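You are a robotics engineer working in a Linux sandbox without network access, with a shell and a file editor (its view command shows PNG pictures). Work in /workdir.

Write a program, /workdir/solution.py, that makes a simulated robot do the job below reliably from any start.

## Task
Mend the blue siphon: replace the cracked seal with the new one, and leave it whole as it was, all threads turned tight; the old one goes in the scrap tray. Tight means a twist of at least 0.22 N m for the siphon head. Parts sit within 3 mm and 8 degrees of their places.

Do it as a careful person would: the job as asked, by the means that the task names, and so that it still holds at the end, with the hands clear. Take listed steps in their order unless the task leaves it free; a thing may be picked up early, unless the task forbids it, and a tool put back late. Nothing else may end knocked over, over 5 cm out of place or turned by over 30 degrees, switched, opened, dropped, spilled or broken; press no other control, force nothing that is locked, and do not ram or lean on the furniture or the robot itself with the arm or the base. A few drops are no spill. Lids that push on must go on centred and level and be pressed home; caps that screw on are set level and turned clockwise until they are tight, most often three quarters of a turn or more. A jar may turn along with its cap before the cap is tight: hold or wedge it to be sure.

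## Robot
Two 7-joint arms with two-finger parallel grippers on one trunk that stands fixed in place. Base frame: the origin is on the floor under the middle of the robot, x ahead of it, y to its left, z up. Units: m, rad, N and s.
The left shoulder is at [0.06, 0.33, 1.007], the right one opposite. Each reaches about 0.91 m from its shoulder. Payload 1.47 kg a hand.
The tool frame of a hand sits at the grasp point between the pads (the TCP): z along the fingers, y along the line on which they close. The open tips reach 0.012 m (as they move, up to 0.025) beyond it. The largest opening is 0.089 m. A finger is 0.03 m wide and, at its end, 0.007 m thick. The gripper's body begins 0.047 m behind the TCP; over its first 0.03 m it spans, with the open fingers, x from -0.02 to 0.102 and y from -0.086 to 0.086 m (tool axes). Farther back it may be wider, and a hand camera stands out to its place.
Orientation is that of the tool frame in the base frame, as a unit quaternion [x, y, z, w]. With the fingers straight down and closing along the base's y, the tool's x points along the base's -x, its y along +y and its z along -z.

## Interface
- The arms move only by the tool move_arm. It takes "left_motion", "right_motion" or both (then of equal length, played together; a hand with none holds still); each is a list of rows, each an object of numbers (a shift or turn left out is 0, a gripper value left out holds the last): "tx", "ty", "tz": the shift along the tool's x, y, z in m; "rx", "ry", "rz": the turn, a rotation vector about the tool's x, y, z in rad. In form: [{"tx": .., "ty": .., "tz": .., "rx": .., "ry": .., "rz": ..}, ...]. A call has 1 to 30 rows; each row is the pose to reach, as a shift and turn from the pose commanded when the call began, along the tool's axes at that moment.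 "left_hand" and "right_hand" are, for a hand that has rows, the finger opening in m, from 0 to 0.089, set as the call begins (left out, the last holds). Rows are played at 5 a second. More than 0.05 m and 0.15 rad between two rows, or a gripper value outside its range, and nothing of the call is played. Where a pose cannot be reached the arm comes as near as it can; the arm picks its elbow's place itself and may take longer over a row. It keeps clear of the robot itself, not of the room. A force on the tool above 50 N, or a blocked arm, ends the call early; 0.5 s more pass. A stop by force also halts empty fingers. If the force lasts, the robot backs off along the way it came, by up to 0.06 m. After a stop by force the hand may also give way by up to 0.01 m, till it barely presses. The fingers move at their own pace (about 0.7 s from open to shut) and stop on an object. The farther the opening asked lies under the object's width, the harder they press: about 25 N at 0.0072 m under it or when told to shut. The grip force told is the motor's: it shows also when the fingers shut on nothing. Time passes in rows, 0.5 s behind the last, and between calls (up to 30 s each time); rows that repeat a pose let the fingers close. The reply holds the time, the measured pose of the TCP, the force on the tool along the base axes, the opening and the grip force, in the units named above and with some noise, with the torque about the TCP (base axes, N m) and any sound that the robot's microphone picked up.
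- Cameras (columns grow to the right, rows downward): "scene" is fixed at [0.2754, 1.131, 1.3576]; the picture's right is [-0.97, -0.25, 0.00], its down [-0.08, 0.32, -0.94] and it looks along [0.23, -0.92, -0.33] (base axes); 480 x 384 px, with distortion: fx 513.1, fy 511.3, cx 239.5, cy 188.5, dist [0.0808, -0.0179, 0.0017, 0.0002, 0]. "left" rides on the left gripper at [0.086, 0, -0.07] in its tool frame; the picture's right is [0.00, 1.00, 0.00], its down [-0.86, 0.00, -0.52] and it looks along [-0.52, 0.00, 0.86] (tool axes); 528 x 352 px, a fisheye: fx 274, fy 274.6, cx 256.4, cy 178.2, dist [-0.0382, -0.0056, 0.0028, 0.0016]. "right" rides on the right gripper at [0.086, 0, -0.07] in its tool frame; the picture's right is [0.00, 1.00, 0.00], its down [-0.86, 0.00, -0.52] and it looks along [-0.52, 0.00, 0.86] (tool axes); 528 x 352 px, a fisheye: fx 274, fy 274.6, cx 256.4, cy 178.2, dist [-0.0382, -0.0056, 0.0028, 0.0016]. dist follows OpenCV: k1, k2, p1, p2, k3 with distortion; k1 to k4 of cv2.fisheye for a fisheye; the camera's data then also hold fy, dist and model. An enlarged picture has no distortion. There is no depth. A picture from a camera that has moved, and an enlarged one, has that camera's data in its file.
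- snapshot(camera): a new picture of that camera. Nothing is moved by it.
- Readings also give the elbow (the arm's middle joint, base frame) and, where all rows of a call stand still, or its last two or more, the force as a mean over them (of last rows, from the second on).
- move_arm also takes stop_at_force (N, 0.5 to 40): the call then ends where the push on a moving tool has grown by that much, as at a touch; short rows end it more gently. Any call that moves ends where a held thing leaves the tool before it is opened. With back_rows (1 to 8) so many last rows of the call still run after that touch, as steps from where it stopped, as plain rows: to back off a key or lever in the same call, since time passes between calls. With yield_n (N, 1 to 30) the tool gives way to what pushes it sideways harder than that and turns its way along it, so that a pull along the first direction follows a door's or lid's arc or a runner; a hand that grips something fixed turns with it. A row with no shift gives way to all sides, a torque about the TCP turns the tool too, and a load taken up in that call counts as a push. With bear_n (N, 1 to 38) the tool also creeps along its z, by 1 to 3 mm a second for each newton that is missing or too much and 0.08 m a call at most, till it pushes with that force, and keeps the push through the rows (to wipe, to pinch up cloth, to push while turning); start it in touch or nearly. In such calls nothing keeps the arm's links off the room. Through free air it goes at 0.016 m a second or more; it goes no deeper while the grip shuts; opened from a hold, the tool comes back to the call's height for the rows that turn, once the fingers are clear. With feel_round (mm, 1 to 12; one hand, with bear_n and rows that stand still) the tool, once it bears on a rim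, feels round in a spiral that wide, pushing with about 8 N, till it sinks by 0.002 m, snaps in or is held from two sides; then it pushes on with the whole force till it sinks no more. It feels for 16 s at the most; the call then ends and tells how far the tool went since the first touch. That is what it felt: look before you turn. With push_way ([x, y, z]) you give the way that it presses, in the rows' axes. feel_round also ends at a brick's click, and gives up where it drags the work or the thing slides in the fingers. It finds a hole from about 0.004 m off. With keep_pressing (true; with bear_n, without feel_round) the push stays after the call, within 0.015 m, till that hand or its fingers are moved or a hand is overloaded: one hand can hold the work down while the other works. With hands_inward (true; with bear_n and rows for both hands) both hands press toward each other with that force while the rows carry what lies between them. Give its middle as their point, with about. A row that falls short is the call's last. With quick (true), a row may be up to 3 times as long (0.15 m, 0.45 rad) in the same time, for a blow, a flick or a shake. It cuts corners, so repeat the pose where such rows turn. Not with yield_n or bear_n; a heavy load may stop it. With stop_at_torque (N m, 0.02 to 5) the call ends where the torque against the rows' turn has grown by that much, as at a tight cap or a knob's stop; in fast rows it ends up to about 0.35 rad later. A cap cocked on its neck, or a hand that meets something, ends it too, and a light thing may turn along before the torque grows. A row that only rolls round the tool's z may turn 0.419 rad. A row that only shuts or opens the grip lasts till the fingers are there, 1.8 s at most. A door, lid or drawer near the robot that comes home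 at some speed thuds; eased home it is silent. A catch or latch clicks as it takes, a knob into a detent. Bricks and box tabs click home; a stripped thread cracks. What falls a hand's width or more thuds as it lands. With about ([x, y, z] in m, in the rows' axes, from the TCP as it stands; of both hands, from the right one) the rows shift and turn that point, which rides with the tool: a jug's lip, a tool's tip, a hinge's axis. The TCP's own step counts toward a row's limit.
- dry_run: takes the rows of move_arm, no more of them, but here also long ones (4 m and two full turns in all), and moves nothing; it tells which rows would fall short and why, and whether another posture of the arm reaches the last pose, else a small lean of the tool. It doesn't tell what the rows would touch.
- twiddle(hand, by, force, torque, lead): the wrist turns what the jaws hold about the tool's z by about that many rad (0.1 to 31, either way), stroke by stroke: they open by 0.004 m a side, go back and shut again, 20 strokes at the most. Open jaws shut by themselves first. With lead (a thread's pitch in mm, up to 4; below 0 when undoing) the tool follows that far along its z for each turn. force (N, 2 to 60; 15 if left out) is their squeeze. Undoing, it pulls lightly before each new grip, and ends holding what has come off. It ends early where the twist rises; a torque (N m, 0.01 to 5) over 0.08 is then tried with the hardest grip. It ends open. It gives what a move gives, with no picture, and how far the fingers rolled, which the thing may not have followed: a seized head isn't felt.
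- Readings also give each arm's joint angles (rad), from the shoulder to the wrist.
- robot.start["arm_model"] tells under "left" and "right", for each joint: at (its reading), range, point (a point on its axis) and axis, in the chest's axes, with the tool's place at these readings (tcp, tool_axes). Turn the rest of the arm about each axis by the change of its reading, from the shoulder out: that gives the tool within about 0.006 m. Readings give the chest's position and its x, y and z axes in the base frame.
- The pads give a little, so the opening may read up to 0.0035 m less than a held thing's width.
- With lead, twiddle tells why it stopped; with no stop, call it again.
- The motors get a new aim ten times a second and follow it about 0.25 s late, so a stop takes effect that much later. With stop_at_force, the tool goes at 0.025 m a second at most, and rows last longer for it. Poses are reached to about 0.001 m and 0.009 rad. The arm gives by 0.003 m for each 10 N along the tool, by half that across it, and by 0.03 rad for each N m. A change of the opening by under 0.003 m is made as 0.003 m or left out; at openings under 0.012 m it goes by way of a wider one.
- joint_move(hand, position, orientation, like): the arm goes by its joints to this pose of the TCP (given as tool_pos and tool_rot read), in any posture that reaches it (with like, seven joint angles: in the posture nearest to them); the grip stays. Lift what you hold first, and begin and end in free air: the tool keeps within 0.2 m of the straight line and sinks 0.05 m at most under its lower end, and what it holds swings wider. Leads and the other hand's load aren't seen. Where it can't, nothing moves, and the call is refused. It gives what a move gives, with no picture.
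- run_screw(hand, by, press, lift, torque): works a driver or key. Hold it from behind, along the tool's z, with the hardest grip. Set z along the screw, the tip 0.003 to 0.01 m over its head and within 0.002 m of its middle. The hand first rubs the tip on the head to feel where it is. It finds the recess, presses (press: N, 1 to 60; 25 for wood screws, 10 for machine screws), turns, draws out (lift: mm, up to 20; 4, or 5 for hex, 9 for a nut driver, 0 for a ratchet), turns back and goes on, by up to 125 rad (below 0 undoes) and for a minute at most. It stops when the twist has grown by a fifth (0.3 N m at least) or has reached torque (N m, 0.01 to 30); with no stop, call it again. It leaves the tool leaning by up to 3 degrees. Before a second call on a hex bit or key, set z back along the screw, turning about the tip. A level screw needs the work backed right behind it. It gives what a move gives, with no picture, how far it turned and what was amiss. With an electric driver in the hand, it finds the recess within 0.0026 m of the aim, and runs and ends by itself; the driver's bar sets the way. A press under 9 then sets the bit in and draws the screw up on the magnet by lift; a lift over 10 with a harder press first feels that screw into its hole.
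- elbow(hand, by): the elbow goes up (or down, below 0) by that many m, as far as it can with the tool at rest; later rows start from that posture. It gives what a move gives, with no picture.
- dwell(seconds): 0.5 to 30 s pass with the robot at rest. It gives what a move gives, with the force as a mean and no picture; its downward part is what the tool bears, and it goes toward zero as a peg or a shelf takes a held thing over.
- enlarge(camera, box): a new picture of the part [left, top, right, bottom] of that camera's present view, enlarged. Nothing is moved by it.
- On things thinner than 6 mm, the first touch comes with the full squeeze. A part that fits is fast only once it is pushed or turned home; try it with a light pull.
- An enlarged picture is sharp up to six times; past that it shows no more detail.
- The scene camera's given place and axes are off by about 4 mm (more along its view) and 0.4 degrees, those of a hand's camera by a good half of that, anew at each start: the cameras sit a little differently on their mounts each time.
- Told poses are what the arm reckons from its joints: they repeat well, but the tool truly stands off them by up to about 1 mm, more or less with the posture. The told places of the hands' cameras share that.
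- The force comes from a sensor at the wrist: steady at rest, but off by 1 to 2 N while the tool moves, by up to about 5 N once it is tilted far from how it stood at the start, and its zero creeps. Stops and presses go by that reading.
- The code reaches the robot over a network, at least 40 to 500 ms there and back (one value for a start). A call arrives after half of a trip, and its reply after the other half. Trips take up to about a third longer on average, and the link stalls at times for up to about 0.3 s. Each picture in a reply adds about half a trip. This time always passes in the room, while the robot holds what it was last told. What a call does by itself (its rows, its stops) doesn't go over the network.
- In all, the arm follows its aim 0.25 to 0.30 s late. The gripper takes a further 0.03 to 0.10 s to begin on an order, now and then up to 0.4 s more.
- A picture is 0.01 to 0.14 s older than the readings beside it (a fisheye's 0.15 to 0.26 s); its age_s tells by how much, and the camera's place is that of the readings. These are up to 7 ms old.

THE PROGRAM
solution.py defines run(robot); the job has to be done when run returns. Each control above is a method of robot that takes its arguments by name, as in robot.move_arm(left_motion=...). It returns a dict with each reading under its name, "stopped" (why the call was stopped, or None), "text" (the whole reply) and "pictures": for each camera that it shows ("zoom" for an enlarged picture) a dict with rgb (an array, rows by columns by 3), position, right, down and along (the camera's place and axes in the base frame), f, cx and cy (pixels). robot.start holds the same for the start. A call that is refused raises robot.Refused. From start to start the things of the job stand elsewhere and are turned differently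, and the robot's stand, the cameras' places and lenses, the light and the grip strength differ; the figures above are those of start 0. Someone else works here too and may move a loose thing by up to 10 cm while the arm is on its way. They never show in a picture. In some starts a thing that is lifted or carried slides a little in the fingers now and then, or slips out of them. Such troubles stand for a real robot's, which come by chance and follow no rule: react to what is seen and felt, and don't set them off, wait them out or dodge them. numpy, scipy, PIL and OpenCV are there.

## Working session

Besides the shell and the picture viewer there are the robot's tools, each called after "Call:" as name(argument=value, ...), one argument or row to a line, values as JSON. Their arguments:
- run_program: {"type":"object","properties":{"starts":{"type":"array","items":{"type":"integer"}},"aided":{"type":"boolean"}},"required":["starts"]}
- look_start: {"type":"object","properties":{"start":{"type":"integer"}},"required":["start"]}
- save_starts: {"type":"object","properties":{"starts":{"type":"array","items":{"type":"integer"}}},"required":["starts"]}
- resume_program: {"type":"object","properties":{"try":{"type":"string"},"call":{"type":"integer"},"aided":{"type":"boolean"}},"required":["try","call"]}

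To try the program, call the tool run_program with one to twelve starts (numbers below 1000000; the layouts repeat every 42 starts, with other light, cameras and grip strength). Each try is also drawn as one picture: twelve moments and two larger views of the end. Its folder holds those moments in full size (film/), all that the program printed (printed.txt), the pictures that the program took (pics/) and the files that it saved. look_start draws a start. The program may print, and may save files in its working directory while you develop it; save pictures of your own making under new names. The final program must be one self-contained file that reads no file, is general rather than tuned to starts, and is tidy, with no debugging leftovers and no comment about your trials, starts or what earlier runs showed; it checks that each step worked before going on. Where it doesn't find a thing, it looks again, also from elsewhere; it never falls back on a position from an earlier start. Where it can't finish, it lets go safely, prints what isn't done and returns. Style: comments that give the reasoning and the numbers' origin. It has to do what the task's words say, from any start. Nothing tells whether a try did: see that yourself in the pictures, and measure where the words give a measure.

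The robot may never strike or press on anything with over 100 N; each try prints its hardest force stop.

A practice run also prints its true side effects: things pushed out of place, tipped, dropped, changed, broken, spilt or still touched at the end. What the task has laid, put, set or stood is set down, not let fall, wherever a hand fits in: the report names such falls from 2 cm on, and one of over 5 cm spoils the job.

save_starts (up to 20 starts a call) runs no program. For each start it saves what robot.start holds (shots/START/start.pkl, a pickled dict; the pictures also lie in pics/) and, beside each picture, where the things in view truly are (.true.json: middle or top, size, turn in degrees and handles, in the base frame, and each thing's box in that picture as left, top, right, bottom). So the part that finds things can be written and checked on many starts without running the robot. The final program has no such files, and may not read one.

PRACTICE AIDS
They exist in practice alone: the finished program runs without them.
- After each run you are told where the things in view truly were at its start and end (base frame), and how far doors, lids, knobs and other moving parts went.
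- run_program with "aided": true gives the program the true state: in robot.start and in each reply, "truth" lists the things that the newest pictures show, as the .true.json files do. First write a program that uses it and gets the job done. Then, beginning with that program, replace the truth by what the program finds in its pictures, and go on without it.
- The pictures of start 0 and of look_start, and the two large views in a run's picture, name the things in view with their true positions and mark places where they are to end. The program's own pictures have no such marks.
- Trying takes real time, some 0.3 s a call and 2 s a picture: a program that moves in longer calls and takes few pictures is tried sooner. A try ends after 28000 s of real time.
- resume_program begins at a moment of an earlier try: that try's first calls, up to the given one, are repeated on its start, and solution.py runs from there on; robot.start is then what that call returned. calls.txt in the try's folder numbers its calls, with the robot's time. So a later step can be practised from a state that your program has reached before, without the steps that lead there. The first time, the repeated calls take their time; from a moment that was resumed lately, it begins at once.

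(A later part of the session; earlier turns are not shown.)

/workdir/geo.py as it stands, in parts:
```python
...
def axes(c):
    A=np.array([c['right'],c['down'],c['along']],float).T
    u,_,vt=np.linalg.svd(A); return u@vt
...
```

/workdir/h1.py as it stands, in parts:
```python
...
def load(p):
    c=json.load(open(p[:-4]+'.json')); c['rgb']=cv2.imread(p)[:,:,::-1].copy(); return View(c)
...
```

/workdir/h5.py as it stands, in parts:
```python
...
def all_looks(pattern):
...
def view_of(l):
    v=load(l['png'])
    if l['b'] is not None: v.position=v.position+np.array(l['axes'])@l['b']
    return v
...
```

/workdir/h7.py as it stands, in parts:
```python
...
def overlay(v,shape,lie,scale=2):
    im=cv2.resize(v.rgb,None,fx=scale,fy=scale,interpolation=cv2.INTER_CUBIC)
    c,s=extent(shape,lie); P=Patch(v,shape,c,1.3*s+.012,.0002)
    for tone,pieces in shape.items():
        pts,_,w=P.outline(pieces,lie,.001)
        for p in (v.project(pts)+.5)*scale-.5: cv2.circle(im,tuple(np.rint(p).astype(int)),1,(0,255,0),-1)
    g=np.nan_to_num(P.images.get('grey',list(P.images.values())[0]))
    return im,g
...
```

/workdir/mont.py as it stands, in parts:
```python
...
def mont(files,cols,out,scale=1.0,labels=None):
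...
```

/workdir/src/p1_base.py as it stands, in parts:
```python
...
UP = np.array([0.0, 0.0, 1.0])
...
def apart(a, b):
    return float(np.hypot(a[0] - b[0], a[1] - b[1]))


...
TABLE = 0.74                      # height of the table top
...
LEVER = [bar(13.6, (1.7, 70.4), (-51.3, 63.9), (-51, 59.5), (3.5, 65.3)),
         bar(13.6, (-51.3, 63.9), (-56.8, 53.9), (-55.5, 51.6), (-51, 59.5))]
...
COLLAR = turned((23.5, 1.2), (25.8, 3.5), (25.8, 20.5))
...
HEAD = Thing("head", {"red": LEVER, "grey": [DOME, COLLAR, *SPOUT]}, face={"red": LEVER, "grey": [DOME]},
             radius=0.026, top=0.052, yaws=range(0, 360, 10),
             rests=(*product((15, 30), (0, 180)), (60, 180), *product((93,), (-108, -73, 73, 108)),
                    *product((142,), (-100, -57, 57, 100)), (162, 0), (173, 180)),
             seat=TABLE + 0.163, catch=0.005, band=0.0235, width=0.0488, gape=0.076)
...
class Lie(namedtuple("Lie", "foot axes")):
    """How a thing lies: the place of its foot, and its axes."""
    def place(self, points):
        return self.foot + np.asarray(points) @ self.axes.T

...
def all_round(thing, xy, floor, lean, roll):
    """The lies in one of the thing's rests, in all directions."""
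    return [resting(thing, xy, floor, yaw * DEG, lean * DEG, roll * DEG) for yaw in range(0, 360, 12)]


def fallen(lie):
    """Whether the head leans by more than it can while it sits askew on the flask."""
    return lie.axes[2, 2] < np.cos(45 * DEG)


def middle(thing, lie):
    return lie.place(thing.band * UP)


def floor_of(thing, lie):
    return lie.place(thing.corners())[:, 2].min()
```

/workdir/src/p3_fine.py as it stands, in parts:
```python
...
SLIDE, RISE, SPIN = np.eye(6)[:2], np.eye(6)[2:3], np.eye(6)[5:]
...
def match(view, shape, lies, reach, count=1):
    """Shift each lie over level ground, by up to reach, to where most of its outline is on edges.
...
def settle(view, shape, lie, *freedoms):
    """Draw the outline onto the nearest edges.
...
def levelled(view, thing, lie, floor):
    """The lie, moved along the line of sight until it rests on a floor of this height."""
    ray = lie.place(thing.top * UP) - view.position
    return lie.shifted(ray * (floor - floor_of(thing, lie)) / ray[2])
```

```bash
cd /workdir && cp -r src old/src_v5b && sh build.sh && cp solution.py old/solution_clean_v5b.py && sh build.sh hooks.py && cat h5.py h13.py h14.py h15.py | cut -c1-220; nproc; cat mont.py ed.py
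```

```text
from h1 import *
import glob,os
from multiprocessing import Pool
def tube(radius,*ends):
    (x0,z0),(x1,z1)=ends; lean=np.arctan2(x1-x0,z1-z0)
    return Rotation.from_euler('y',lean).apply(turned((radius,0),(radius,np.hypot(x1-x0,z1-z0))))+np.array([x0,0,z0])/1000
FULL={"red":HEAD.shape["red"],"grey":HEAD.shape["grey"]+[turned((26,0),(26,20)),np.r_[tube(5,(20,52),(45,52)),tube(5,(48,49.5),(48.5,48.5))],tube(5,(48,49.5),(54.5,33.5))]}
def all_looks(pattern):
    out=[]
    for d in sorted(glob.glob(pattern)):
        if not os.path.exists(d+'/looks.json'): continue
        zs=sorted(glob.glob(d+'/pics/*_zoom.png'), key=lambda p:int(os.path.basename(p).split('_')[0]))
        cams=[np.array(json.load(open(z[:-4]+'.json'))['position']) for z in zs]; i=0
        for l in json.load(open(d+'/looks.json')):
            j=next((j for j in range(i,len(zs)) if np.allclose(cams[j],l['cam'],atol=2e-4)),None)
            if j is None: continue
            l['png']=zs[j]; i=j+1; out.append(l)
    return out
def view_of(l):
    v=load(l['png'])
    if l['b'] is not None: v.position=v.position+np.array(l['axes'])@l['b']
    return v
def one(l):
    v=view_of(l); g=Lie(np.array(l['guess']),np.array(l['gaxes'])); res=[]
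    for shape in (HEAD.shape,FULL):
        lies=[resting(HEAD,middle(HEAD,g),floor_of(HEAD,g),yaw_of(g.axes)+y*DEG) for y in HEAD.yaws]
        sc,r=match(v,shape,lies,.035)[0]
        s0,_=settle(v,shape,r,SLIDE,SPIN)
        s,lie=settle(v,shape,r,SLIDE,SPIN,RISE); dz=lie.foot[2]-g.foot[2]
        lie=levelled(v,HEAD,lie,floor_of(HEAD,g))
        res.append([sc,s0,s,dz*1000,*((lie.foot[:2]-l['truth']['centre'][:2])*1000),wrap(yaw_of(lie.axes)-l['truth']['yaw']*DEG)/DEG])
    return res
if __name__=='__main__':
    L=[l for l in all_looks('runs/060*') if l['kind']=='head' and l['truth'] and l['b'] is not None and apart(l['guess'],l['truth']['centre'])<.02]
    with Pool() as P: R=np.array(P.map(one,L))
    np.set_printoptions(precision=2)
    onf=np.array([l['guess'][2]>.8 for l in L])
    for m in (onf,~onf):
        print(m.sum())
        for k in (0,1): print(' min',R[m,k].min(0),'mean',R[m,k].mean(0),'sd',R[m,k].std(0))
        print(' diff',(R[m,1]-R[m,0]).mean(0),(R[m,1]-R[m,0]).std(0))
from h5 import *
from h7 import overlay
TH={t.name:t for t in (HEAD,VALVE,NEW_SEAL,OLD_SEAL)}
def one(l):
    v=view_of(l); g=Lie(np.array(l['guess']),np.array(l['gaxes'])); T=TH[l['kind']]; xy=middle(T,g); fits=[]
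    for rest in T.rests:
        for score,lie in match(v,T.shape,all_round(T,xy,floor_of(T,g),*rest),.025)[:4]:
            if score>.4:
                s,t=settle(v,T.shape,lie,SLIDE,np.c_[np.zeros((3,3)),lie.axes.T][:2])
                fits.append((s,score,match(v,T.shape,[t],.002)[0][0],tuple(t),rest))
    b=max(fits,key=lambda f:f[0]); t=Lie(*b[3])
    im,_=overlay(v,T.shape,t); c=(v.project(middle(T,t))*2).astype(int)
    return b,np.pad(im,((200,200),(200,200),(0,0)))[c[1]:c[1]+400,c[0]:c[0]+400]
if __name__=='__main__':
    L=[l for l in all_looks('runs/06[02]*') if l['kind'] in('new seal','valve') and l['truth'] and 40<l['truth']['tilt']<170 and apart(l['guess'],l['truth']['centre'])<.03]
    with Pool() as P: R=P.map(one,L)
    for l,(b,_) in zip(L,R): print(l['png'][9:18],l['call'],l['kind'],'sh %.2f sc %.2f sc2 %.2f'%b[:3],'lean %.0f'%(np.arccos(b[3][1][2,2])/DEG),l['truth']['tilt'])
    o=np.argsort([b[0] for b,_ in R])[:6]
    cv2.imwrite('my/h13.png',np.vstack([np.hstack([R[i][1] for i in o[k:k+3]]) for k in (0,3)])[:,:,::-1])
from h5 import *
import solution as S
def one(l):
    v=view_of(l); g=Lie(np.array(l['guess']),np.array(l['gaxes']))
    T={t.name:t for t in (NEW_SEAL,OLD_SEAL)}[l['kind']]
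    lie=recognise(v,T,g,.025)
    if lie is None: return None
    return float(v.share("red",(lie.place(T.corners())+middle(T,lie))[None]/2).mean())
if __name__=='__main__':
    L=[l for l in all_looks('runs/06[0345]*') if 'seal' in l['kind']]
    with Pool() as P: R=P.map(one,L)
    for k in ('cracked seal','new seal'):
        r=np.array([x for l,x in zip(L,R) if l['kind']==k and x is not None]); print(k,len(r),np.round(np.percentile(r,[0,1,5,50,95,99,100]),2))
import os; os.environ['OMP_NUM_THREADS']='1'
from h5 import *
import solution as S
cv2.setNumThreads(1)
P25=[]
_p=np.percentile
def pct(a,q):
    r=_p(a,q); P25.append(float(r)); return r
def one(l):
    np.percentile=pct; P25.clear()
    v=view_of(l); g=Lie(np.array(l['guess']),np.array(l['gaxes']))
    if not g.upright: return None
    lie=recognise(v,VALVE,g,.025)
    if lie is None or not P25: return None
    return P25[-1],np.degrees(np.arccos(np.clip(lie.axes[2,2],-1,1)))
if __name__=='__main__':
    L=[l for l in all_looks(sys.argv[1]) if l['kind']=='valve']
    with Pool() as P: R=P.map(one,L)
    r=np.array([x[0] for x in R if x]); print(len(r),['%.3f'%x for x in _p(r,[0,5,50,90,95,99,100])])
    for l,x in zip(L,R):
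        if x and x[0]>.04: print(l['png'][5:],l['call'],l['truth'] and l['truth']['tilt'],'%.3f %.0f'%x)
2
import sys,cv2,numpy as np
def mont(files,cols,out,scale=1.0,labels=None):
    ims=[cv2.imread(f) if isinstance(f,str) else f for f in files]
    h=max(i.shape[0] for i in ims); w=max(i.shape[1] for i in ims)
    rows=(len(ims)+cols-1)//cols
    M=np.zeros((rows*h,cols*w,3),np.uint8)
    for k,i in enumerate(ims):
        i=i.copy()
        if labels: cv2.putText(i,str(labels[k]),(4,18),0,0.6,(0,255,255),2)
        M[k//cols*h:k//cols*h+i.shape[0],k%cols*w:k%cols*w+i.shape[1]]=i
    if scale!=1: M=cv2.resize(M,None,fx=scale,fy=scale,interpolation=cv2.INTER_AREA if scale<1 else cv2.INTER_CUBIC)
    cv2.imwrite(out,M)
if __name__=='__main__':
    out=sys.argv[1]; cols=int(sys.argv[2]); sc=float(sys.argv[3]); f=sys.argv[4:]
    mont(f,cols,out,sc,[x.split('/')[-1][:-4] for x in f])
def edit(p,pairs):
    s=open(p).read()
    for a,b in pairs:
        assert s.count(a)==1,(s.count(a),a)
        s=s.replace(a,b)
    open(p,'w').write(s)
def cut(p,a,b,new):
    s=open(p).read(); assert s.count(a)==1,(s.count(a),a); i=s.index(a); j=s.index(b,i) if b else len(s); open(p,'w').write(s[:i]+new+s[j:])
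J='src/p5_job.py'; F='src/p3_fine.py'; B='src/p1_base.py'; A='src/p4_arm.py'; V='src/p2_view.py'
```

```bash
cd /workdir && cat h1.py h7.py | cut -c1-200 | head -80; cat > h16.py <<'E'
from h5 import *
L=[l for l in all_looks('runs/06[1-6]*') if l['kind']=='head']
for l in L:
    t=l['truth']; run=l['png'][5:].split('/')[0]
    if (t and t['tilt']>40) or (run=='066_start142' and l['call']>257) or (run=='064_start132' and l['call']>330):
        print(run,l['call'],l['png'].split('/')[-1],t and (t['centre'],t['tilt'],t['yaw']),np.round(np.array(l['guess'])*1000))
E
python3 h16.py; grep -h "drop head" runs/065*/printed.txt
```

```text
import json,sys,time
exec(open('src/p1_base.py').read()); exec(open('src/p2_view.py').read()); exec(open('src/p3_fine.py').read())
np.set_printoptions(precision=1,suppress=True,linewidth=200)
def load(p):
    c=json.load(open(p[:-4]+'.json')); c['rgb']=cv2.imread(p)[:,:,::-1].copy(); return View(c)
if __name__=='__main__':
    shape={"red":HEAD.shape["red"],"grey":HEAD.shape["grey"]+[turned((26,0),(26,20))]}
    out=[]
    for n in (416,419):
        v=load(f'runs/061_start111/pics/{n}_zoom.png')
        lies=[]
        for spin in (70,-70,110,-110):
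            for yaw in range(0,360,10):
                ax=Rotation.from_euler('zyz',[spin,92,yaw],degrees=True).as_matrix()
                lies.append(Lie(np.array([.67,-.22,.766])-ax[:,2]*.03,ax))
        t=time.time(); r=match(v,shape,lies,0.04); print(time.time()-t,[round(s,2) for s,l in r[:6]])
        s,l=settle(v,shape,r[0][1],np.eye(6)); print(s,l.foot*1000,Rotation.from_matrix(l.axes).as_euler('zyz',degrees=True))
        # head's x-z plane
        X,Z=np.meshgrid(np.arange(-70,70,.125),np.arange(80,-10,-.125))
        im=v.sample(l.place(np.stack([X,0*X,Z],-1)/1000)).astype(np.uint8).copy()
        for x in range(-70,70,10): cv2.line(im,((x+70)*8,0),((x+70)*8,720),(0,255,0),1); cv2.putText(im,str(x),((x+70)*8,12),0,.4,(255,255,0))
        for z in range(-10,80,10): cv2.line(im,(0,(80-z)*8),(1120,(80-z)*8),(0,255,0),1); cv2.putText(im,str(z),(0,(80-z)*8),0,.4,(255,255,0))
        out.append(im)
    cv2.imwrite('my/h1.png',np.vstack(out)[:,:,::-1])
from h1 import *
def overlay(v,shape,lie,scale=2):
    im=cv2.resize(v.rgb,None,fx=scale,fy=scale,interpolation=cv2.INTER_CUBIC)
    c,s=extent(shape,lie); P=Patch(v,shape,c,1.3*s+.012,.0002)
    for tone,pieces in shape.items():
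        pts,_,w=P.outline(pieces,lie,.001)
        for p in (v.project(pts)+.5)*scale-.5: cv2.circle(im,tuple(np.rint(p).astype(int)),1,(0,255,0),-1)
    g=np.nan_to_num(P.images.get('grey',list(P.images.values())[0]))
    return im,g
if __name__=='__main__':
    out=[]
    for n in (416,419):
        v=load(f'runs/061_start111/pics/{n}_zoom.png')
        r=match(v,HEAD.shape,all_round(HEAD,np.array([.67,-.22]),TABLE,93,-105),.035)
        s,l=settle(v,HEAD.shape,r[0][1],np.eye(6)); print(s,l.foot*1000,floor_of(HEAD,l))
        im,g=overlay(v,HEAD.shape,l)
        g=cv2.resize(np.clip((g+2.5)*70,0,255).astype(np.uint8),(700,700))
        c=(v.project(middle(HEAD,l))*2).astype(int); im=np.pad(im,((350,350),(350,350),(0,0)))[c[1]:c[1]+700,c[0]:c[0]+700]
        out.append(np.hstack([im,np.dstack([g]*3)]))
    cv2.imwrite('my/h7.png',np.vstack(out)[:,:,::-1])
062_start1001 139 169_zoom.png ([0.723, -0.207, 0.772], 142, 102.0) [ 776. -121.  740.]
062_start1001 142 173_zoom.png ([0.723, -0.207, 0.772], 142, 102.0) [ 776. -121.  740.]
062_start1001 148 180_zoom.png ([0.723, -0.207, 0.772], 142, 102.0) [ 720. -208.  740.]
062_start1001 151 183_zoom.png ([0.723, -0.207, 0.772], 142, 102.0) [ 720. -208.  740.]
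062_start1001 154 187_zoom.png ([0.723, -0.207, 0.772], 142, 102.0) [ 701. -214.  800.]
062_start1001 173 208_zoom.png ([0.781, -0.107, 0.765], 93, 166.0) [ 776. -119.  740.]
062_start1001 176 211_zoom.png ([0.781, -0.107, 0.765], 93, 166.0) [ 776. -119.  740.]
062_start1001 179 215_zoom.png ([0.781, -0.107, 0.765], 93, 166.0) [ 772. -142.  767.]
062_start1001 199 236_zoom.png ([0.763, -0.102, 0.765], 93, 137.0) [ 777. -120.  740.]
062_start1001 202 240_zoom.png ([0.763, -0.102, 0.765], 93, 137.0) [ 777. -120.  740.]
062_start1001 205 243_zoom.png ([0.763, -0.102, 0.765], 93, 137.0) [ 738. -128.  766.]
062_start1002 167 202_zoom.png ([0.588, 0.128, 0.771], 141, -173.0) [625.  53. 740.]
062_start1002 170 206_zoom.png ([0.588, 0.128, 0.771], 141, -173.0) [625.  53. 740.]
062_start1002 192 232_zoom.png ([0.588, 0.128, 0.771], 141, -173.0) [589. 126. 740.]
062_start1002 195 235_zoom.png ([0.588, 0.128, 0.771], 141, -173.0) [589. 126. 740.]
062_start1002 200 241_zoom.png ([0.588, 0.128, 0.771], 141, -173.0) [595. 104. 799.]
062_start1002 221 263_zoom.png ([0.688, 0.158, 0.765], 93, 158.0) [624.  52. 740.]
062_start1002 224 267_zoom.png ([0.688, 0.158, 0.765], 93, 158.0) [624.  52. 740.]
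062_start1002 230 274_zoom.png ([0.688, 0.158, 0.765], 93, 158.0) [694. 166. 740.]
062_start1002 233 277_zoom.png ([0.688, 0.158, 0.765], 93, 158.0) [694. 166. 740.]
062_start1002 237 281_zoom.png ([0.688, 0.158, 0.765], 93, 158.0) [702. 189. 767.]
062_start1002 284 331_zoom.png ([0.67, 0.18, 0.765], 93, -172.0) [624.  53. 740.]
062_start1002 287 334_zoom.png ([0.67, 0.18, 0.765], 93, -172.0) [624.  53. 740.]
062_start1002 293 341_zoom.png ([0.67, 0.18, 0.765], 93, -172.0) [669. 172. 740.]
062_start1002 296 344_zoom.png ([0.67, 0.18, 0.765], 93, -172.0) [669. 172. 740.]
062_start1002 299 347_zoom.png ([0.67, 0.18, 0.765], 93, -172.0) [667. 214. 767.]
062_start1002 302 350_zoom.png ([0.67, 0.18, 0.765], 93, -172.0) [665. 214. 766.]
062_start1002 320 369_zoom.png ([0.616, -0.04, 0.765], 93, 171.0) [632.  32. 740.]
062_start1002 323 372_zoom.png ([0.616, -0.04, 0.765], 93, 171.0) [632.  32. 740.]
062_start1002 329 379_zoom.png ([0.616, -0.04, 0.765], 93, 171.0) [619. -28. 740.]
062_start1002 332 382_zoom.png ([0.616, -0.04, 0.765], 93, 171.0) [619. -28. 740.]
062_start1002 335 386_zoom.png ([0.616, -0.04, 0.765], 93, 171.0) [622.  -5. 767.]
062_start1004 151 184_zoom.png ([0.497, -0.222, 0.765], 92, 19.0) [ 564. -216.  740.]
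062_start1004 154 188_zoom.png ([0.497, -0.222, 0.765], 92, 19.0) [ 564. -216.  740.]
062_start1004 160 195_zoom.png ([0.497, -0.222, 0.765], 92, 19.0) [ 492. -213.  740.]
062_start1004 163 198_zoom.png ([0.497, -0.222, 0.765], 92, 19.0) [ 492. -213.  740.]
062_start1004 167 203_zoom.png ([0.497, -0.222, 0.765], 92, 19.0) [ 486. -189.  768.]
062_start1004 220 261_zoom.png ([0.557, -0.248, 0.765], 93, -146.0) [ 564. -214.  740.]
062_start1004 223 265_zoom.png ([0.557, -0.248, 0.765], 93, -146.0) [ 564. -214.  740.]
062_start1004 226 268_zoom.png ([0.557, -0.248, 0.765], 93, -146.0) [ 539. -217.  768.]
062_start1004 229 271_zoom.png ([0.557, -0.248, 0.765], 93, -146.0) [ 539. -218.  767.]
062_start1004 274 319_zoom.png ([0.562, -0.087, 0.772], 142, -75.0) [ 564. -216.  740.]
062_start1004 277 322_zoom.png ([0.562, -0.087, 0.772], 142, -75.0) [ 564. -216.  740.]
062_start1004 297 345_zoom.png ([0.562, -0.087, 0.772], 142, -75.0) [564. -82. 740.]
062_start1004 300 348_zoom.png ([0.562, -0.087, 0.772], 142, -75.0) [564. -82. 740.]
062_start1004 308 357_zoom.png ([0.562, -0.087, 0.772], 142, -75.0) [584. -78. 800.]
062_start1004 329 379_zoom.png ([0.689, -0.223, 0.765], 93, 85.0) [ 564. -217.  740.]
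062_start1004 332 382_zoom.png ([0.689, -0.223, 0.765], 93, 85.0) [ 564. -217.  740.]
062_start1004 347 398_zoom.png ([0.689, -0.223, 0.765], 93, 85.0) [ 703. -226.  740.]
062_start1004 352 404_zoom.png ([0.689, -0.223, 0.765], 93, 85.0) [ 703. -226.  740.]
062_start1004 360 412_zoom.png ([0.689, -0.223, 0.765], 93, 85.0) [ 720. -230.  779.]
064_start132 335 381_zoom.png None [ 632. -264.  740.]
064_start132 338 384_zoom.png None [ 632. -264.  740.]
064_start132 344 391_zoom.png None [ 667. -153.  740.]
064_start132 347 394_zoom.png None [ 667. -153.  740.]
064_start132 354 402_zoom.png None [ 686. -158.  740.]
064_start132 357 405_zoom.png None [ 686. -158.  740.]
064_start132 360 408_zoom.png None [ 661. -149.  740.]
064_start132 363 412_zoom.png None [ 661. -149.  740.]
064_start132 366 415_zoom.png None [ 566. -370.  740.]
064_start132 369 418_zoom.png None [ 566. -370.  740.]
064_start132 375 425_zoom.png None [ 874. -264.  744.]
064_start132 378 428_zoom.png None [ 874. -264.  744.]
064_start132 381 431_zoom.png None [ 851. -247.  740.]
064_start132 386 436_zoom.png None [ 851. -247.  740.]
064_start132 390 441_zoom.png None [ 863. -270.  808.]
065_start1005 273 316_zoom.png ([0.855, -0.175, 0.77], 123, -125.0) [ 672. -213.  740.]
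065_start1005 276 319_zoom.png ([0.855, -0.175, 0.77], 123, -125.0) [ 672. -213.  740.]
065_start1005 287 331_zoom.png ([0.855, -0.175, 0.77], 123, -125.0) [681. -93. 744.]
065_start1005 290 335_zoom.png ([0.855, -0.175, 0.77], 123, -125.0) [681. -93. 744.]
065_start1005 298 344_zoom.png ([0.855, -0.175, 0.77], 123, -125.0) [ 855. -181.  740.]
065_start1005 301 347_zoom.png ([0.855, -0.175, 0.77], 123, -125.0) [ 855. -181.  740.]
065_start1007 351 396_zoom.png ([0.534, 0.195, 0.772], 142, 98.0) [509. 152. 740.]
065_start1007 354 399_zoom.png ([0.534, 0.195, 0.772], 142, 98.0) [509. 152. 740.]
065_start1007 360 406_zoom.png ([0.534, 0.195, 0.772], 142, 98.0) [540. 194. 740.]
065_start1007 363 409_zoom.png ([0.534, 0.195, 0.772], 142, 98.0) [540. 194. 740.]
065_start1007 369 416_zoom.png ([0.534, 0.195, 0.772], 142, 98.0) [557. 194. 799.]
065_start1007 388 436_zoom.png ([0.458, 0.035, 0.765], 93, 140.0) [508. 152. 740.]
065_start1007 391 439_zoom.png ([0.458, 0.035, 0.765], 93, 140.0) [508. 152. 740.]
065_start1007 398 447_zoom.png ([0.458, 0.035, 0.765], 93, 140.0) [452.  29. 740.]
065_start1007 403 452_zoom.png ([0.458, 0.035, 0.765], 93, 140.0) [452.  29. 740.]
065_start1007 406 456_zoom.png ([0.458, 0.035, 0.765], 93, 140.0) [435.   7. 767.]
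065_start1007 421 471_zoom.png ([0.44, 0.024, 0.765], 93, 138.0) [451.  25. 740.]
065_start1007 424 475_zoom.png ([0.44, 0.024, 0.765], 93, 138.0) [451.  25. 740.]
065_start1007 427 478_zoom.png ([0.44, 0.024, 0.765], 93, 138.0) [417.  -3. 767.]
065_start1007 430 481_zoom.png ([0.44, 0.024, 0.765], 93, 138.0) [417.  -4. 766.]
065_start1009 467 518_zoom.png ([0.682, -0.136, 0.765], 93, -155.0) [590. -78. 740.]
065_start1009 470 522_zoom.png ([0.682, -0.136, 0.765], 93, -155.0) [590. -78. 740.]
065_start1009 477 529_zoom.png ([0.682, -0.136, 0.765], 93, -155.0) [ 680. -132.  740.]
065_start1009 482 535_zoom.png ([0.682, -0.136, 0.765], 93, -155.0) [ 680. -132.  740.]
065_start1009 488 541_zoom.png ([0.682, -0.136, 0.765], 93, -155.0) [ 667. -104.  766.]
065_start1010 355 401_zoom.png ([0.375, 0.167, 0.025], 93, 84.0) [583.  97. 740.]
065_start1010 360 406_zoom.png ([0.375, 0.167, 0.025], 93, 84.0) [583.  97. 740.]
065_start1010 366 413_zoom.png ([0.375, 0.167, 0.025], 93, 84.0) [705. 184. 744.]
065_start1010 369 416_zoom.png ([0.375, 0.167, 0.025], 93, 84.0) [705. 184. 744.]
065_start1010 372 420_zoom.png ([0.375, 0.167, 0.025], 93, 84.0) [669. 184. 740.]
065_start1010 375 423_zoom.png ([0.375, 0.167, 0.025], 93, 84.0) [669. 184. 740.]
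065_start1010 378 426_zoom.png ([0.375, 0.167, 0.025], 93, 84.0) [668. 218. 744.]
065_start1010 381 430_zoom.png ([0.375, 0.167, 0.025], 93, 84.0) [668. 218. 744.]
065_start1010 389 439_zoom.png ([0.375, 0.167, 0.025], 93, 84.0) [698. 177. 740.]
065_start1010 392 442_zoom.png ([0.375, 0.167, 0.025], 93, 84.0) [698. 177. 740.]
065_start1010 395 445_zoom.png ([0.375, 0.167, 0.025], 93, 84.0) [706. 210. 744.]
065_start1010 398 449_zoom.png ([0.375, 0.167, 0.025], 93, 84.0) [706. 210. 744.]
065_start1010 401 452_zoom.png ([0.375, 0.167, 0.025], 93, 84.0) [656. 213. 744.]
065_start1010 404 455_zoom.png ([0.375, 0.167, 0.025], 93, 84.0) [656. 213. 744.]
065_start1010 410 462_zoom.png ([0.375, 0.167, 0.025], 93, 84.0) [678. 175. 740.]
065_start1010 413 465_zoom.png ([0.375, 0.167, 0.025], 93, 84.0) [678. 175. 740.]
065_start1010 416 469_zoom.png ([0.375, 0.167, 0.025], 93, 84.0) [668. 217. 744.]
065_start1010 419 472_zoom.png ([0.375, 0.167, 0.025], 93, 84.0) [668. 217. 744.]
065_start1010 422 475_zoom.png ([0.375, 0.167, 0.025], 93, 84.0) [716. 217. 744.]
065_start1010 425 479_zoom.png ([0.375, 0.167, 0.025], 93, 84.0) [716. 217. 744.]
065_start1010 431 485_zoom.png ([0.375, 0.167, 0.025], 93, 84.0) [684. 184. 744.]
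065_start1010 434 489_zoom.png ([0.375, 0.167, 0.025], 93, 84.0) [684. 184. 744.]
065_start1010 437 492_zoom.png ([0.375, 0.167, 0.025], 93, 84.0) [675. 229. 744.]
065_start1010 440 495_zoom.png ([0.375, 0.167, 0.025], 93, 84.0) [675. 229. 744.]
065_start1010 443 498_zoom.png ([0.375, 0.167, 0.025], 93, 84.0) [703. 230. 744.]
065_start1010 446 502_zoom.png ([0.375, 0.167, 0.025], 93, 84.0) [703. 230. 744.]
065_start1010 452 508_zoom.png ([0.375, 0.167, 0.025], 93, 84.0) [443. 163. 740.]
065_start1010 457 513_zoom.png ([0.375, 0.167, 0.025], 93, 84.0) [443. 163. 740.]
065_start1010 462 518_zoom.png ([0.375, 0.167, 0.025], 93, 84.0) [444. 136. 740.]
065_start1010 467 524_zoom.png ([0.375, 0.167, 0.025], 93, 84.0) [444. 136. 740.]
065_start1011 564 624_zoom.png ([0.177, 0.146, 0.07], 88, 144.0) [466.  90. 740.]
065_start1011 567 627_zoom.png ([0.177, 0.146, 0.07], 88, 144.0) [466.  90. 740.]
065_start1011 579 640_zoom.png ([0.177, 0.146, 0.07], 88, 144.0) [535. -29. 740.]
065_start1011 584 645_zoom.png ([0.177, 0.146, 0.07], 88, 144.0) [535. -29. 740.]
065_start1011 591 652_zoom.png ([0.177, 0.146, 0.07], 88, 144.0) [703.  88. 744.]
065_start1011 594 655_zoom.png ([0.177, 0.146, 0.07], 88, 144.0) [703.  88. 744.]
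065_start1011 597 659_zoom.png ([0.177, 0.146, 0.07], 88, 144.0) [694. 130. 744.]
065_start1011 600 662_zoom.png ([0.177, 0.146, 0.07], 88, 144.0) [694. 130. 744.]
065_start1011 603 665_zoom.png ([0.177, 0.146, 0.07], 88, 144.0) [661.  97. 744.]
065_start1011 606 668_zoom.png ([0.177, 0.146, 0.07], 88, 144.0) [661.  97. 744.]
065_start1011 612 675_zoom.png ([0.177, 0.146, 0.07], 88, 144.0) [666. 141. 740.]
065_start1011 615 678_zoom.png ([0.177, 0.146, 0.07], 88, 144.0) [666. 141. 740.]
065_start1011 630 694_zoom.png ([0.177, 0.146, 0.07], 88, 144.0) [531.   0. 744.]
065_start1011 635 699_zoom.png ([0.177, 0.146, 0.07], 88, 144.0) [531.   0. 744.]
065_start1014 627 685_zoom.png ([0.665, -0.364, 0.798], 149, 138.0) [ 628. -268.  740.]
065_start1014 630 688_zoom.png ([0.665, -0.364, 0.798], 149, 138.0) [ 628. -268.  740.]
065_start1014 636 695_zoom.png ([0.665, -0.364, 0.798], 149, 138.0) [ 668. -152.  740.]
065_start1014 639 698_zoom.png ([0.665, -0.364, 0.798], 149, 138.0) [ 668. -152.  740.]
065_start1014 646 705_zoom.png ([0.665, -0.364, 0.798], 149, 138.0) [ 687. -159.  740.]
065_start1014 649 708_zoom.png ([0.665, -0.364, 0.798], 149, 138.0) [ 687. -159.  740.]
065_start1014 652 712_zoom.png ([0.665, -0.364, 0.798], 149, 138.0) [ 662. -150.  740.]
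065_start1014 655 715_zoom.png ([0.665, -0.364, 0.798], 149, 138.0) [ 662. -150.  740.]
065_start1014 661 721_zoom.png ([0.665, -0.364, 0.798], 147, 138.0) [ 730. -375.  740.]
065_start1014 664 724_zoom.png ([0.663, -0.363, 0.797], 143, 136.0) [ 730. -375.  740.]
065_start1014 667 727_zoom.png ([0.663, -0.356, 0.798], 147, 137.0) [ 700. -157.  740.]
065_start1014 670 731_zoom.png ([0.663, -0.356, 0.798], 147, 137.0) [ 700. -157.  740.]
065_start1014 676 737_zoom.png ([0.663, -0.356, 0.798], 147, 137.0) [ 668. -101.  744.]
065_start1014 679 740_zoom.png ([0.663, -0.356, 0.798], 147, 137.0) [ 668. -101.  744.]
065_start1014 682 743_zoom.png ([0.663, -0.356, 0.798], 147, 137.0) [ 704. -144.  744.]
065_start1014 685 746_zoom.png ([0.663, -0.356, 0.798], 147, 137.0) [ 704. -144.  744.]
065_start1014 688 750_zoom.png ([0.663, -0.356, 0.798], 147, 137.0) [ 662. -139.  744.]
065_start1014 691 753_zoom.png ([0.663, -0.356, 0.798], 147, 137.0) [ 662. -139.  744.]
065_start1014 697 759_zoom.png ([0.663, -0.356, 0.798], 147, 137.0) [ 662. -106.  740.]
065_start1014 700 762_zoom.png ([0.663, -0.356, 0.798], 147, 137.0) [ 662. -106.  740.]
065_start1014 703 765_zoom.png ([0.663, -0.356, 0.798], 147, 137.0) [ 657. -133.  740.]
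065_start1014 706 769_zoom.png ([0.663, -0.356, 0.798], 147, 137.0) [ 657. -133.  740.]
065_start1014 718 781_zoom.png ([0.663, -0.356, 0.798], 147, 137.0) [ 655. -347.  744.]
065_start1014 721 784_zoom.png ([0.663, -0.356, 0.798], 147, 137.0) [ 655. -347.  744.]
065_start1014 724 788_zoom.png ([0.663, -0.356, 0.798], 147, 137.0) [ 683. -410.  740.]
065_start1014 727 791_zoom.png ([0.661, -0.363, 0.797], 136, 132.0) [ 683. -410.  740.]
066_start142 262 304_zoom.png None [408. -88. 740.]
066_start142 265 308_zoom.png None [408. -88. 740.]
066_start142 271 315_zoom.png None [530. -78. 740.]
066_start142 274 318_zoom.png None [530. -78. 740.]
066_start142 277 321_zoom.png None [ 537. -117.  769.]
066_start142 286 332_zoom.png None [565.  18. 744.]
066_start142 289 335_zoom.png None [565.  18. 744.]
066_start142 292 339_zoom.png None [604.  16. 740.]
066_start142 295 342_zoom.png None [604.  16. 740.]
066_start142 301 349_zoom.png None [576.  75. 744.]
066_start142 304 352_zoom.png None [576.  75. 744.]
066_start142 307 356_zoom.png None [549.  50. 744.]
066_start142 310 359_zoom.png None [549.  50. 744.]
066_start142 313 362_zoom.png None [589.  33. 744.]
066_start142 316 366_zoom.png None [589.  33. 744.]
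066_start142 323 374_zoom.png None [444.  70. 740.]
066_start142 328 379_zoom.png None [444.  70. 740.]
drop head 301 [0.855, -0.175, 0.77] 123 | seen [ 861. -184.  778.] 123
drop head 427 [0.44, 0.024, 0.765] 93 | seen [432.  14. 766.] 92
drop head 482 [0.682, -0.136, 0.765] 93 | seen [ 677. -126.  766.] 91
drop head 477 [0.375, 0.167, 0.025] 93 | seen [583.  97. 764.] 0
drop head 635 [0.177, 0.146, 0.07] 88 | seen [466.  90. 764.] 0
drop head 727 [0.661, -0.363, 0.797] 136 | seen [ 628. -268.  764.] 0
```

```bash
cd /workdir && cat > h17.py <<'E'
from h5 import *
from h7 import overlay
SH={"red":LEVER,"dark":[COLLAR]}
def best(v,shape,xy,rests):
    fits=[]
    for rest in rests:
        for score,lie in match(v,shape,all_round(HEAD,xy,TABLE,*rest),.035)[:3]:
            s,t=settle(v,shape,lie,SLIDE,np.c_[np.zeros((3,3)),lie.axes.T])
            fits.append((match(v,shape,[t],.002)[0][0],s,score,tuple(t),rest))
    return sorted(fits,key=lambda f:-f[0])
def one(a):
    p,xy=a; v=load(p); out=[]
    for shape in (SH,{**HEAD.shape,**SH}):
        f=best(v,shape,np.array(xy),[r for r in HEAD.rests if r[0]>=90]+[(118,90),(118,-90)])
        t=Lie(*f[0][3]); im,_=overlay(v,{**HEAD.shape,**SH},t,1)
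        print(p[5:],[(round(x[0],2),round(x[1],2),round(x[2],2),x[4],round(np.degrees(np.arccos(x[3][1][2,2])))) for x in f[:3]],t.place(.035*UP)*1000,floor_of(HEAD,t))
        out.append(im[:,:,::-1])
    return out
if __name__=='__main__':
    A=[(f'runs/066_start142/pics/{n}_zoom.png',(.535,-.085)) for n in (315,318,321)]+[('runs/065_start1014/pics/784_zoom.png',(.66,-.35))]
    with Pool() as P: R=P.map(one,A)
    from mont import mont
    mont([r[k] for k in (0,1) for r in R],4,'my/h17.png',.8)
E
OMP_NUM_THREADS=1 timeout 550 python3 h17.py
```

```text
066_start142/pics/318_zoom.png [(0.81, np.float64(0.66), 0.42, (93, -73), 96), (0.81, np.float64(0.65), 0.55, (93, -73), 96), (0.78, np.float64(0.6), 0.58, (93, -108), 93)] [552.6 -88.4 768.6] 0.7430332092511877
066_start142/pics/318_zoom.png [(0.58, np.float64(0.3), 0.35, (93, -73), 93), (0.55, np.float64(0.33), 0.44, (93, -108), 93), (0.49, np.float64(0.26), 0.34, (118, -90), 105)] [553.5 -86.8 765.9] 0.7408767040226789
065_start1014/pics/784_zoom.png [(0.55, np.float64(0.2), 0.42, (142, 57), 139), (0.5, np.float64(0.13), 0.43, (162, 0), 153), (0.47, np.float64(0.24), 0.36, (162, 0), 156)] [ 666.6 -363.7  771.5] 0.7313807831706517
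065_start1014/pics/784_zoom.png [(0.39, np.float64(0.13), 0.36, (142, 57), 144), (0.37, np.float64(0.16), 0.33, (142, 57), 137), (0.37, np.float64(0.14), 0.35, (162, 0), 165)] [ 666.8 -360.8  773.7] 0.736780419108874
066_start142/pics/315_zoom.png [(0.81, np.float64(0.66), 0.39, (118, -90), 98), (0.81, np.float64(0.53), 0.58, (93, -73), 97), (0.79, np.float64(0.64), 0.43, (93, -73), 94)] [549.5 -89.5 770.8] 0.7448561397771013
066_start142/pics/315_zoom.png [(0.49, np.float64(0.21), 0.39, (93, -73), 95), (0.45, np.float64(0.18), 0.36, (93, -108), 89), (0.41, np.float64(0.21), 0.3, (118, -90), 110)] [548.5 -87.5 766. ] 0.7405361150814506
066_start142/pics/321_zoom.png [(0.91, np.float64(0.66), 0.61, (93, -73), 94), (0.9, np.float64(0.66), 0.41, (118, -90), 98), (0.89, np.float64(0.6), 0.57, (93, -73), 94)] [549.2 -89.1 768.8] 0.7436713782030988
066_start142/pics/321_zoom.png [(0.5, np.float64(0.25), 0.38, (93, -73), 97), (0.48, np.float64(0.25), 0.43, (93, -73), 97), (0.42, np.float64(0.25), 0.4, (93, -108), 97)] [548.  -90.1 765.9] 0.740129965329539
```

View /workdir/my/h17.png

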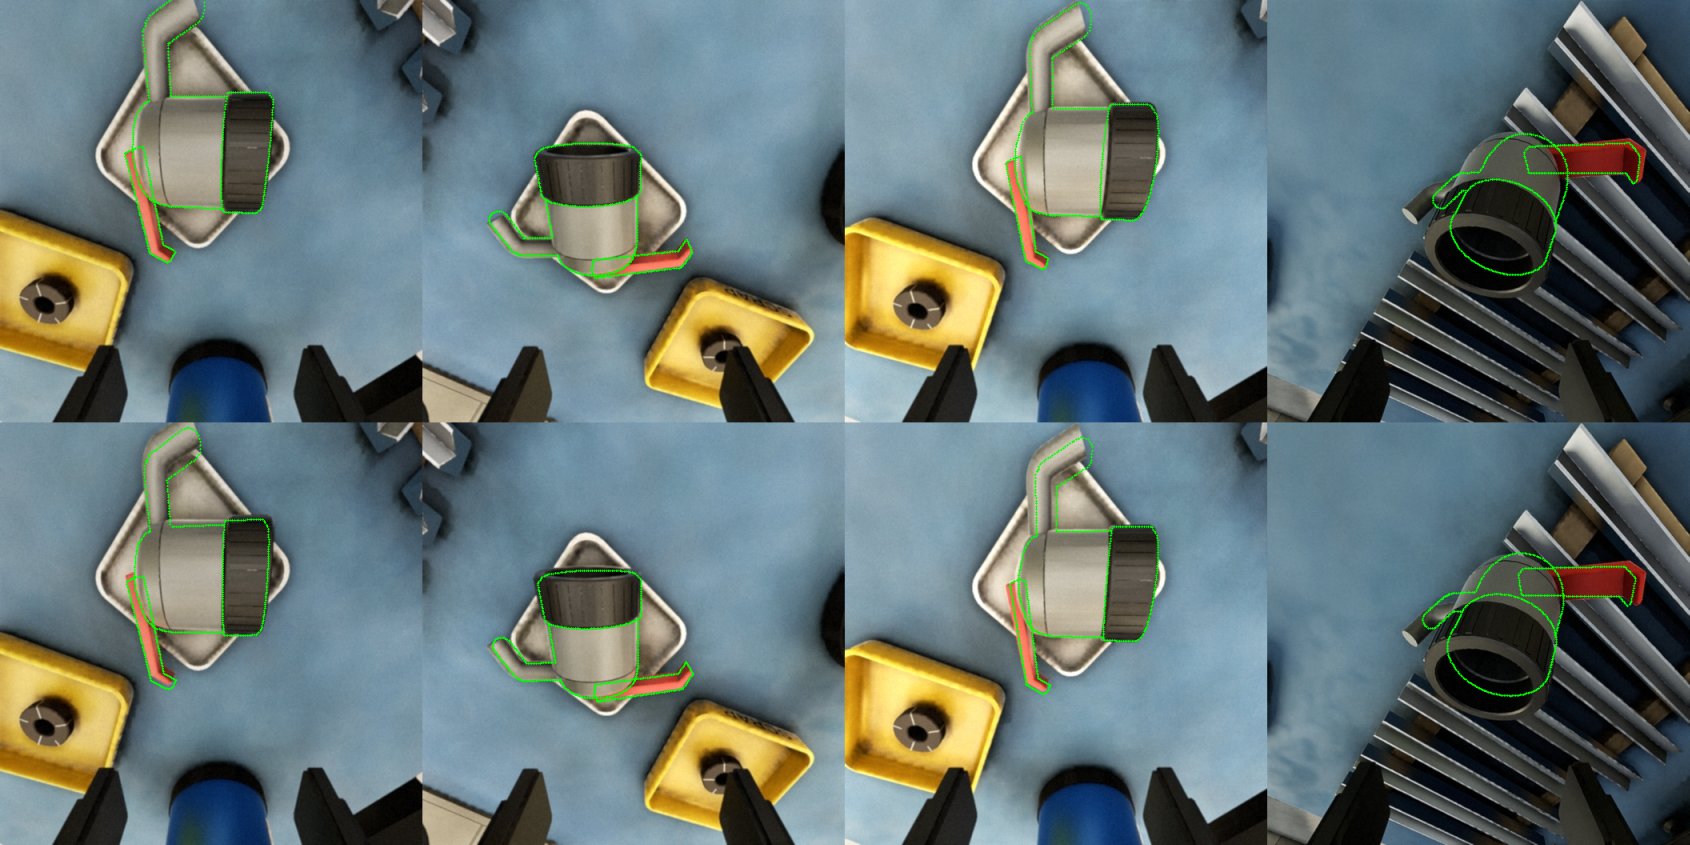

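```bash
cd /workdir && cat > h18.py <<'E'
import os; os.environ['OMP_NUM_THREADS']='1'
from h5 import *
import pickle
cv2.setNumThreads(1)
SH={"red":LEVER,"dark":[COLLAR]}
def best(v,shape,xy,floor,rests):
    fits=[]
    for rest in rests:
        for score,lie in match(v,shape,all_round(HEAD,xy,floor,*rest),.035)[:4]:
            if score>.4:
                s,t=settle(v,shape,lie,SLIDE,np.c_[np.zeros((3,3)),lie.axes.T])
                if fallen(t): fits.append((match(v,shape,[t],.002)[0][0],match(v,HEAD.shape,[t],.002)[0][0],tuple(t)))
    return sorted(fits,key=lambda f:-f[0])
def one(l):
    v=view_of(l); g=Lie(np.array(l['guess']),np.array(l['gaxes'])); out=[]
    for shape in (HEAD.shape,SH):
        f=best(v,shape,middle(HEAD,g),floor_of(HEAD,g),[r for r in HEAD.rests if r[0]>=60])
        if not f: out.append(None); continue
        t=levelled(v,HEAD,Lie(*f[0][2]),floor_of(HEAD,g))
        out.append((round(f[0][0],2),round(f[0][1],2),round(np.degrees(np.arccos(t.axes[2,2]))),round(1000*apart(t.place(.035*UP),l['truth']['centre']),1)))
    return out
if __name__=='__main__':
    L=[]
    for l in all_looks('runs/06[1-6]*'):
        if l['kind']!='head': continue
        run=l['png'][5:].split('/')[0]
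        if run=='066_start142' and l['call']>257: l['truth']=dict(centre=[.553,-.091,.769],tilt=95)
        if run=='064_start132' and l['call']>330: l['truth']=dict(centre=[.65,-.36,.79],tilt=150)
        if l['truth'] and l['truth']['tilt']>40: L.append(l)
    d=lambda l: apart(middle(HEAD,Lie(np.array(l['guess']),np.array(l['gaxes']))),l['truth']['centre'])
    L=[l for i,l in enumerate(L) if d(l)<.04 or i%3==0]
    L.sort(key=lambda l:d(l)>.04)
    with Pool() as P:
        for l,r in zip(L,P.imap(one,L)): print(l['png'][5:].replace('/pics/',' ')[:-9],'d %.0f'%(d(l)*1000),l['truth']['tilt'],*r,flush=True)
E
timeout 570 python3 h18.py | sed 's/np.float64//g'
```

```text
062_start1001 180 d 3 142 (0.66, 0.66, 141, 1.5) (0.7, 0.65, 143, 2.0)
062_start1001 183 d 3 142 (0.65, 0.65, 142, 1.5) (0.75, 0.63, 143, 2.4)
062_start1001 187 d 9 142 (0.66, 0.66, 141, 1.6) (0.74, 0.64, 143, 1.8)
062_start1001 208 d 13 93 (0.83, 0.83, 91, 1.8) (0.86, 0.82, 90, 1.8)
062_start1001 211 d 13 93 (0.77, 0.77, 93, 1.6) (0.79, 0.74, 95, 1.3)
062_start1001 215 d 13 93 (0.82, 0.82, 92, 1.7) (0.91, 0.84, 91, 1.9)
062_start1001 236 d 22 93 (0.84, 0.84, 92, 1.3) (0.86, 0.82, 89, 1.2)
062_start1001 240 d 22 93 (0.81, 0.81, 90, 0.9) (0.85, 0.8, 90, 1.1)
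062_start1001 243 d 12 93 (0.83, 0.83, 92, 1.2) (0.89, 0.84, 90, 1.3)
062_start1002 232 d 2 141 (0.6, 0.6, 139, 1.4) (0.69, 0.52, 144, 2.8)
062_start1002 235 d 2 141 (0.64, 0.64, 140, 2.2) (0.71, 0.64, 141, 2.3)
062_start1002 241 d 10 141 (0.69, 0.69, 142, 2.3) (0.68, 0.69, 142, 3.2)
062_start1002 274 d 10 93 (0.71, 0.71, 96, 2.5) (0.77, 0.7, 94, 2.2)
062_start1002 277 d 10 93 (0.69, 0.69, 94, 1.5) (0.84, 0.68, 95, 1.6)
062_start1002 281 d 11 93 (0.8, 0.8, 94, 2.0) (0.89, 0.79, 89, 2.3)
062_start1002 341 d 8 93 (0.8, 0.8, 91, 1.3) (0.87, 0.79, 92, 1.5)
062_start1002 344 d 8 93 (0.79, 0.79, 93, 1.5) (0.84, 0.79, 93, 1.3)
062_start1002 347 d 10 93 (0.76, 0.76, 88, 0.8) (0.86, 0.75, 90, 1.4)
062_start1002 350 d 11 93 (0.77, 0.77, 89, 0.5) (0.87, 0.74, 92, 1.1)
062_start1002 379 d 12 93 (0.87, 0.87, 90, 1.1) (0.87, 0.85, 92, 1.3)
062_start1002 382 d 12 93 (0.81, 0.81, 93, 0.6) (0.78, 0.8, 94, 0.8)
062_start1002 386 d 12 93 (0.9, 0.9, 92, 1.0) (0.9, 0.88, 89, 1.1)
062_start1004 195 d 10 92 (0.82, 0.82, 100, 2.0) (0.9, 0.81, 93, 0.9)
062_start1004 198 d 10 92 (0.83, 0.83, 94, 0.5) (0.91, 0.82, 94, 0.2)
062_start1004 203 d 11 92 (0.81, 0.81, 90, 0.2) (0.85, 0.78, 87, 0.2)
062_start1004 261 d 34 93 (0.67, 0.67, 95, 1.9) (0.8, 0.68, 93, 1.9)
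062_start1004 265 d 34 93 (0.71, 0.71, 91, 1.1) (0.84, 0.69, 95, 1.9)
062_start1004 268 d 12 93 (0.71, 0.71, 92, 1.2) (0.82, 0.71, 95, 1.8)
062_start1004 271 d 11 93 (0.86, 0.86, 93, 1.6) (0.88, 0.84, 88, 2.1)
062_start1004 345 d 5 142 (0.66, 0.66, 140, 1.6) (0.71, 0.63, 144, 2.4)
062_start1004 348 d 5 142 (0.67, 0.67, 141, 1.7) (0.71, 0.66, 143, 2.2)
062_start1004 357 d 9 142 (0.64, 0.64, 142, 3.9) (0.66, 0.63, 142, 5.5)
062_start1004 398 d 14 93 (0.79, 0.79, 88, 1.9) (0.88, 0.73, 83, 4.1)
062_start1004 404 d 14 93 (0.76, 0.76, 89, 0.7) (0.83, 0.77, 90, 1.3)
062_start1004 412 d 10 93 (0.8, 0.8, 92, 1.8) (0.71, 0.79, 88, 2.2)
065_start1005 344 d 6 123 (0.66, 0.66, 125, 0.4) (0.7, 0.62, 129, 3.8)
065_start1005 347 d 6 123 (0.68, 0.68, 123, 1.5) (0.65, 0.62, 129, 4.2)
065_start1007 406 d 6 142 (0.7, 0.7, 140, 1.8) (0.74, 0.7, 141, 1.8)
065_start1007 409 d 6 142 (0.64, 0.64, 140, 1.4) (0.65, 0.64, 141, 1.4)
065_start1007 416 d 8 142 (0.71, 0.71, 140, 1.6) (0.77, 0.71, 142, 1.5)
065_start1007 447 d 8 93 (0.8, 0.8, 99, 0.7) (0.81, 0.81, 95, 0.9)
065_start1007 452 d 8 93 (0.81, 0.81, 93, 0.8) (0.84, 0.81, 93, 0.8)
065_start1007 456 d 12 93 (0.79, 0.79, 92, 1.2) (0.87, 0.79, 89, 1.5)
065_start1007 471 d 11 93 (0.67, 0.67, 93, 1.6) (0.82, 0.67, 91, 1.5)
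065_start1007 475 d 11 93 (0.66, 0.66, 92, 1.0) (0.72, 0.66, 91, 1.3)
065_start1007 478 d 12 93 (0.59, 0.59, 92, 1.5) (0.79, 0.55, 90, 1.5)
065_start1007 481 d 13 93 (0.63, 0.63, 92, 1.7) (0.85, 0.62, 88, 2.0)
065_start1009 529 d 4 93 (0.86, 0.86, 91, 0.1) (0.91, 0.84, 89, 0.5)
065_start1009 535 d 4 93 (0.85, 0.85, 91, 0.4) (0.9, 0.84, 90, 0.0)
065_start1009 541 d 11 93 (0.69, 0.69, 96, 4.5) (0.83, 0.88, 88, 3.0)
065_start1014 781 d 12 147 (0.43, 0.43, 148, 7.0) (0.48, 0.44, 143, 4.0)
065_start1014 784 d 12 147 (0.53, 0.53, 147, 6.2) (0.6, 0.45, 137, 8.8)
066_start142 315 d 26 95 (0.55, 0.55, 65, 11.7) (0.8, 0.42, 90, 1.6)
066_start142 318 d 26 95 (0.47, 0.47, 57, 7.0) (0.81, 0.46, 95, 1.7)
066_start142 321 d 13 95 (0.48, 0.48, 61, 9.2) (0.85, 0.46, 93, 3.5)
062_start1001 169 d 101 142 None None
062_start1002 206 d 84 141 None None
062_start1002 331 d 136 93 None None
062_start1002 369 d 73 93 None (0.38, 0.15, 75, 50.0)
062_start1004 188 d 67 92 None None
062_start1004 322 d 129 142 None None
064_start132 381 d 97 150 None None
064_start132 394 d 207 150 (0.51, 0.51, 97, 217.8) None
064_start132 408 d 212 150 (0.52, 0.52, 104, 257.2) None
064_start132 418 d 85 150 (0.42, 0.42, 143, 61.6) (0.49, 0.43, 140, 62.8)
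064_start132 431 d 231 150 (0.63, 0.63, 161, 242.4) (0.62, 0.43, 176, 254.9)
065_start1005 316 d 187 123 None None
065_start1005 335 d 192 123 (0.48, 0.48, 90, 219.7) None
065_start1007 396 d 50 142 (0.43, 0.43, 57, 20.2) None
065_start1007 439 d 127 93 None None
065_start1009 522 d 109 93 None None
065_start1010 413 d 330 93 (0.51, 0.51, 73, 309.8) None
065_start1010 423 d 294 93 (0.52, 0.52, 104, 329.4) None
065_start1010 439 d 323 93 (0.5, 0.5, 89, 303.1) None
065_start1010 449 d 334 93 (0.51, 0.51, 93, 304.8) None
065_start1010 462 d 303 93 (0.49, 0.49, 87, 301.1) None
065_start1010 472 d 297 93 (0.49, 0.49, 97, 329.3) None
065_start1010 485 d 309 93 (0.51, 0.51, 72, 304.2) None
065_start1010 495 d 307 93 (0.49, 0.49, 136, 296.2) None
065_start1010 508 d 68 93 None None
065_start1010 524 d 75 93 None None
065_start1011 640 d 399 88 (0.46, 0.46, 61, 365.2) None
065_start1011 655 d 529 88 (0.5, 0.5, 92, 538.9) None
065_start1011 665 d 487 88 (0.53, 0.53, 78, 505.9) None
065_start1011 678 d 489 88 (0.51, 0.51, 58, 492.7) None
065_start1014 685 d 103 149 None None
065_start1014 698 d 212 149 (0.49, 0.49, 101, 231.3) None
065_start1014 712 d 214 149 (0.45, 0.45, 65, 249.8) None
065_start1014 724 d 68 143 (0.44, 0.44, 139, 64.6) (0.49, 0.35, 93, 77.5)
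065_start1014 737 d 256 147 (0.52, 0.52, 64, 251.3) None
065_start1014 746 d 216 147 (0.51, 0.51, 90, 214.6) None
065_start1014 759 d 250 147 (0.51, 0.51, 101, 255.1) None
065_start1014 769 d 224 147 (0.51, 0.51, 101, 214.6) None
065_start1014 788 d 57 147 None (0.47, 0.27, 60, 31.4)
066_start142 308 d 145 95 None None
066_start142 339 d 118 95 (0.44, 0.44, 53, 156.9) None
066_start142 352 d 168 95 (0.52, 0.52, 72, 144.0) None
066_start142 362 d 129 95 (0.51, 0.51, 90, 141.8) None
066_start142 379 d 195 95 None None
```

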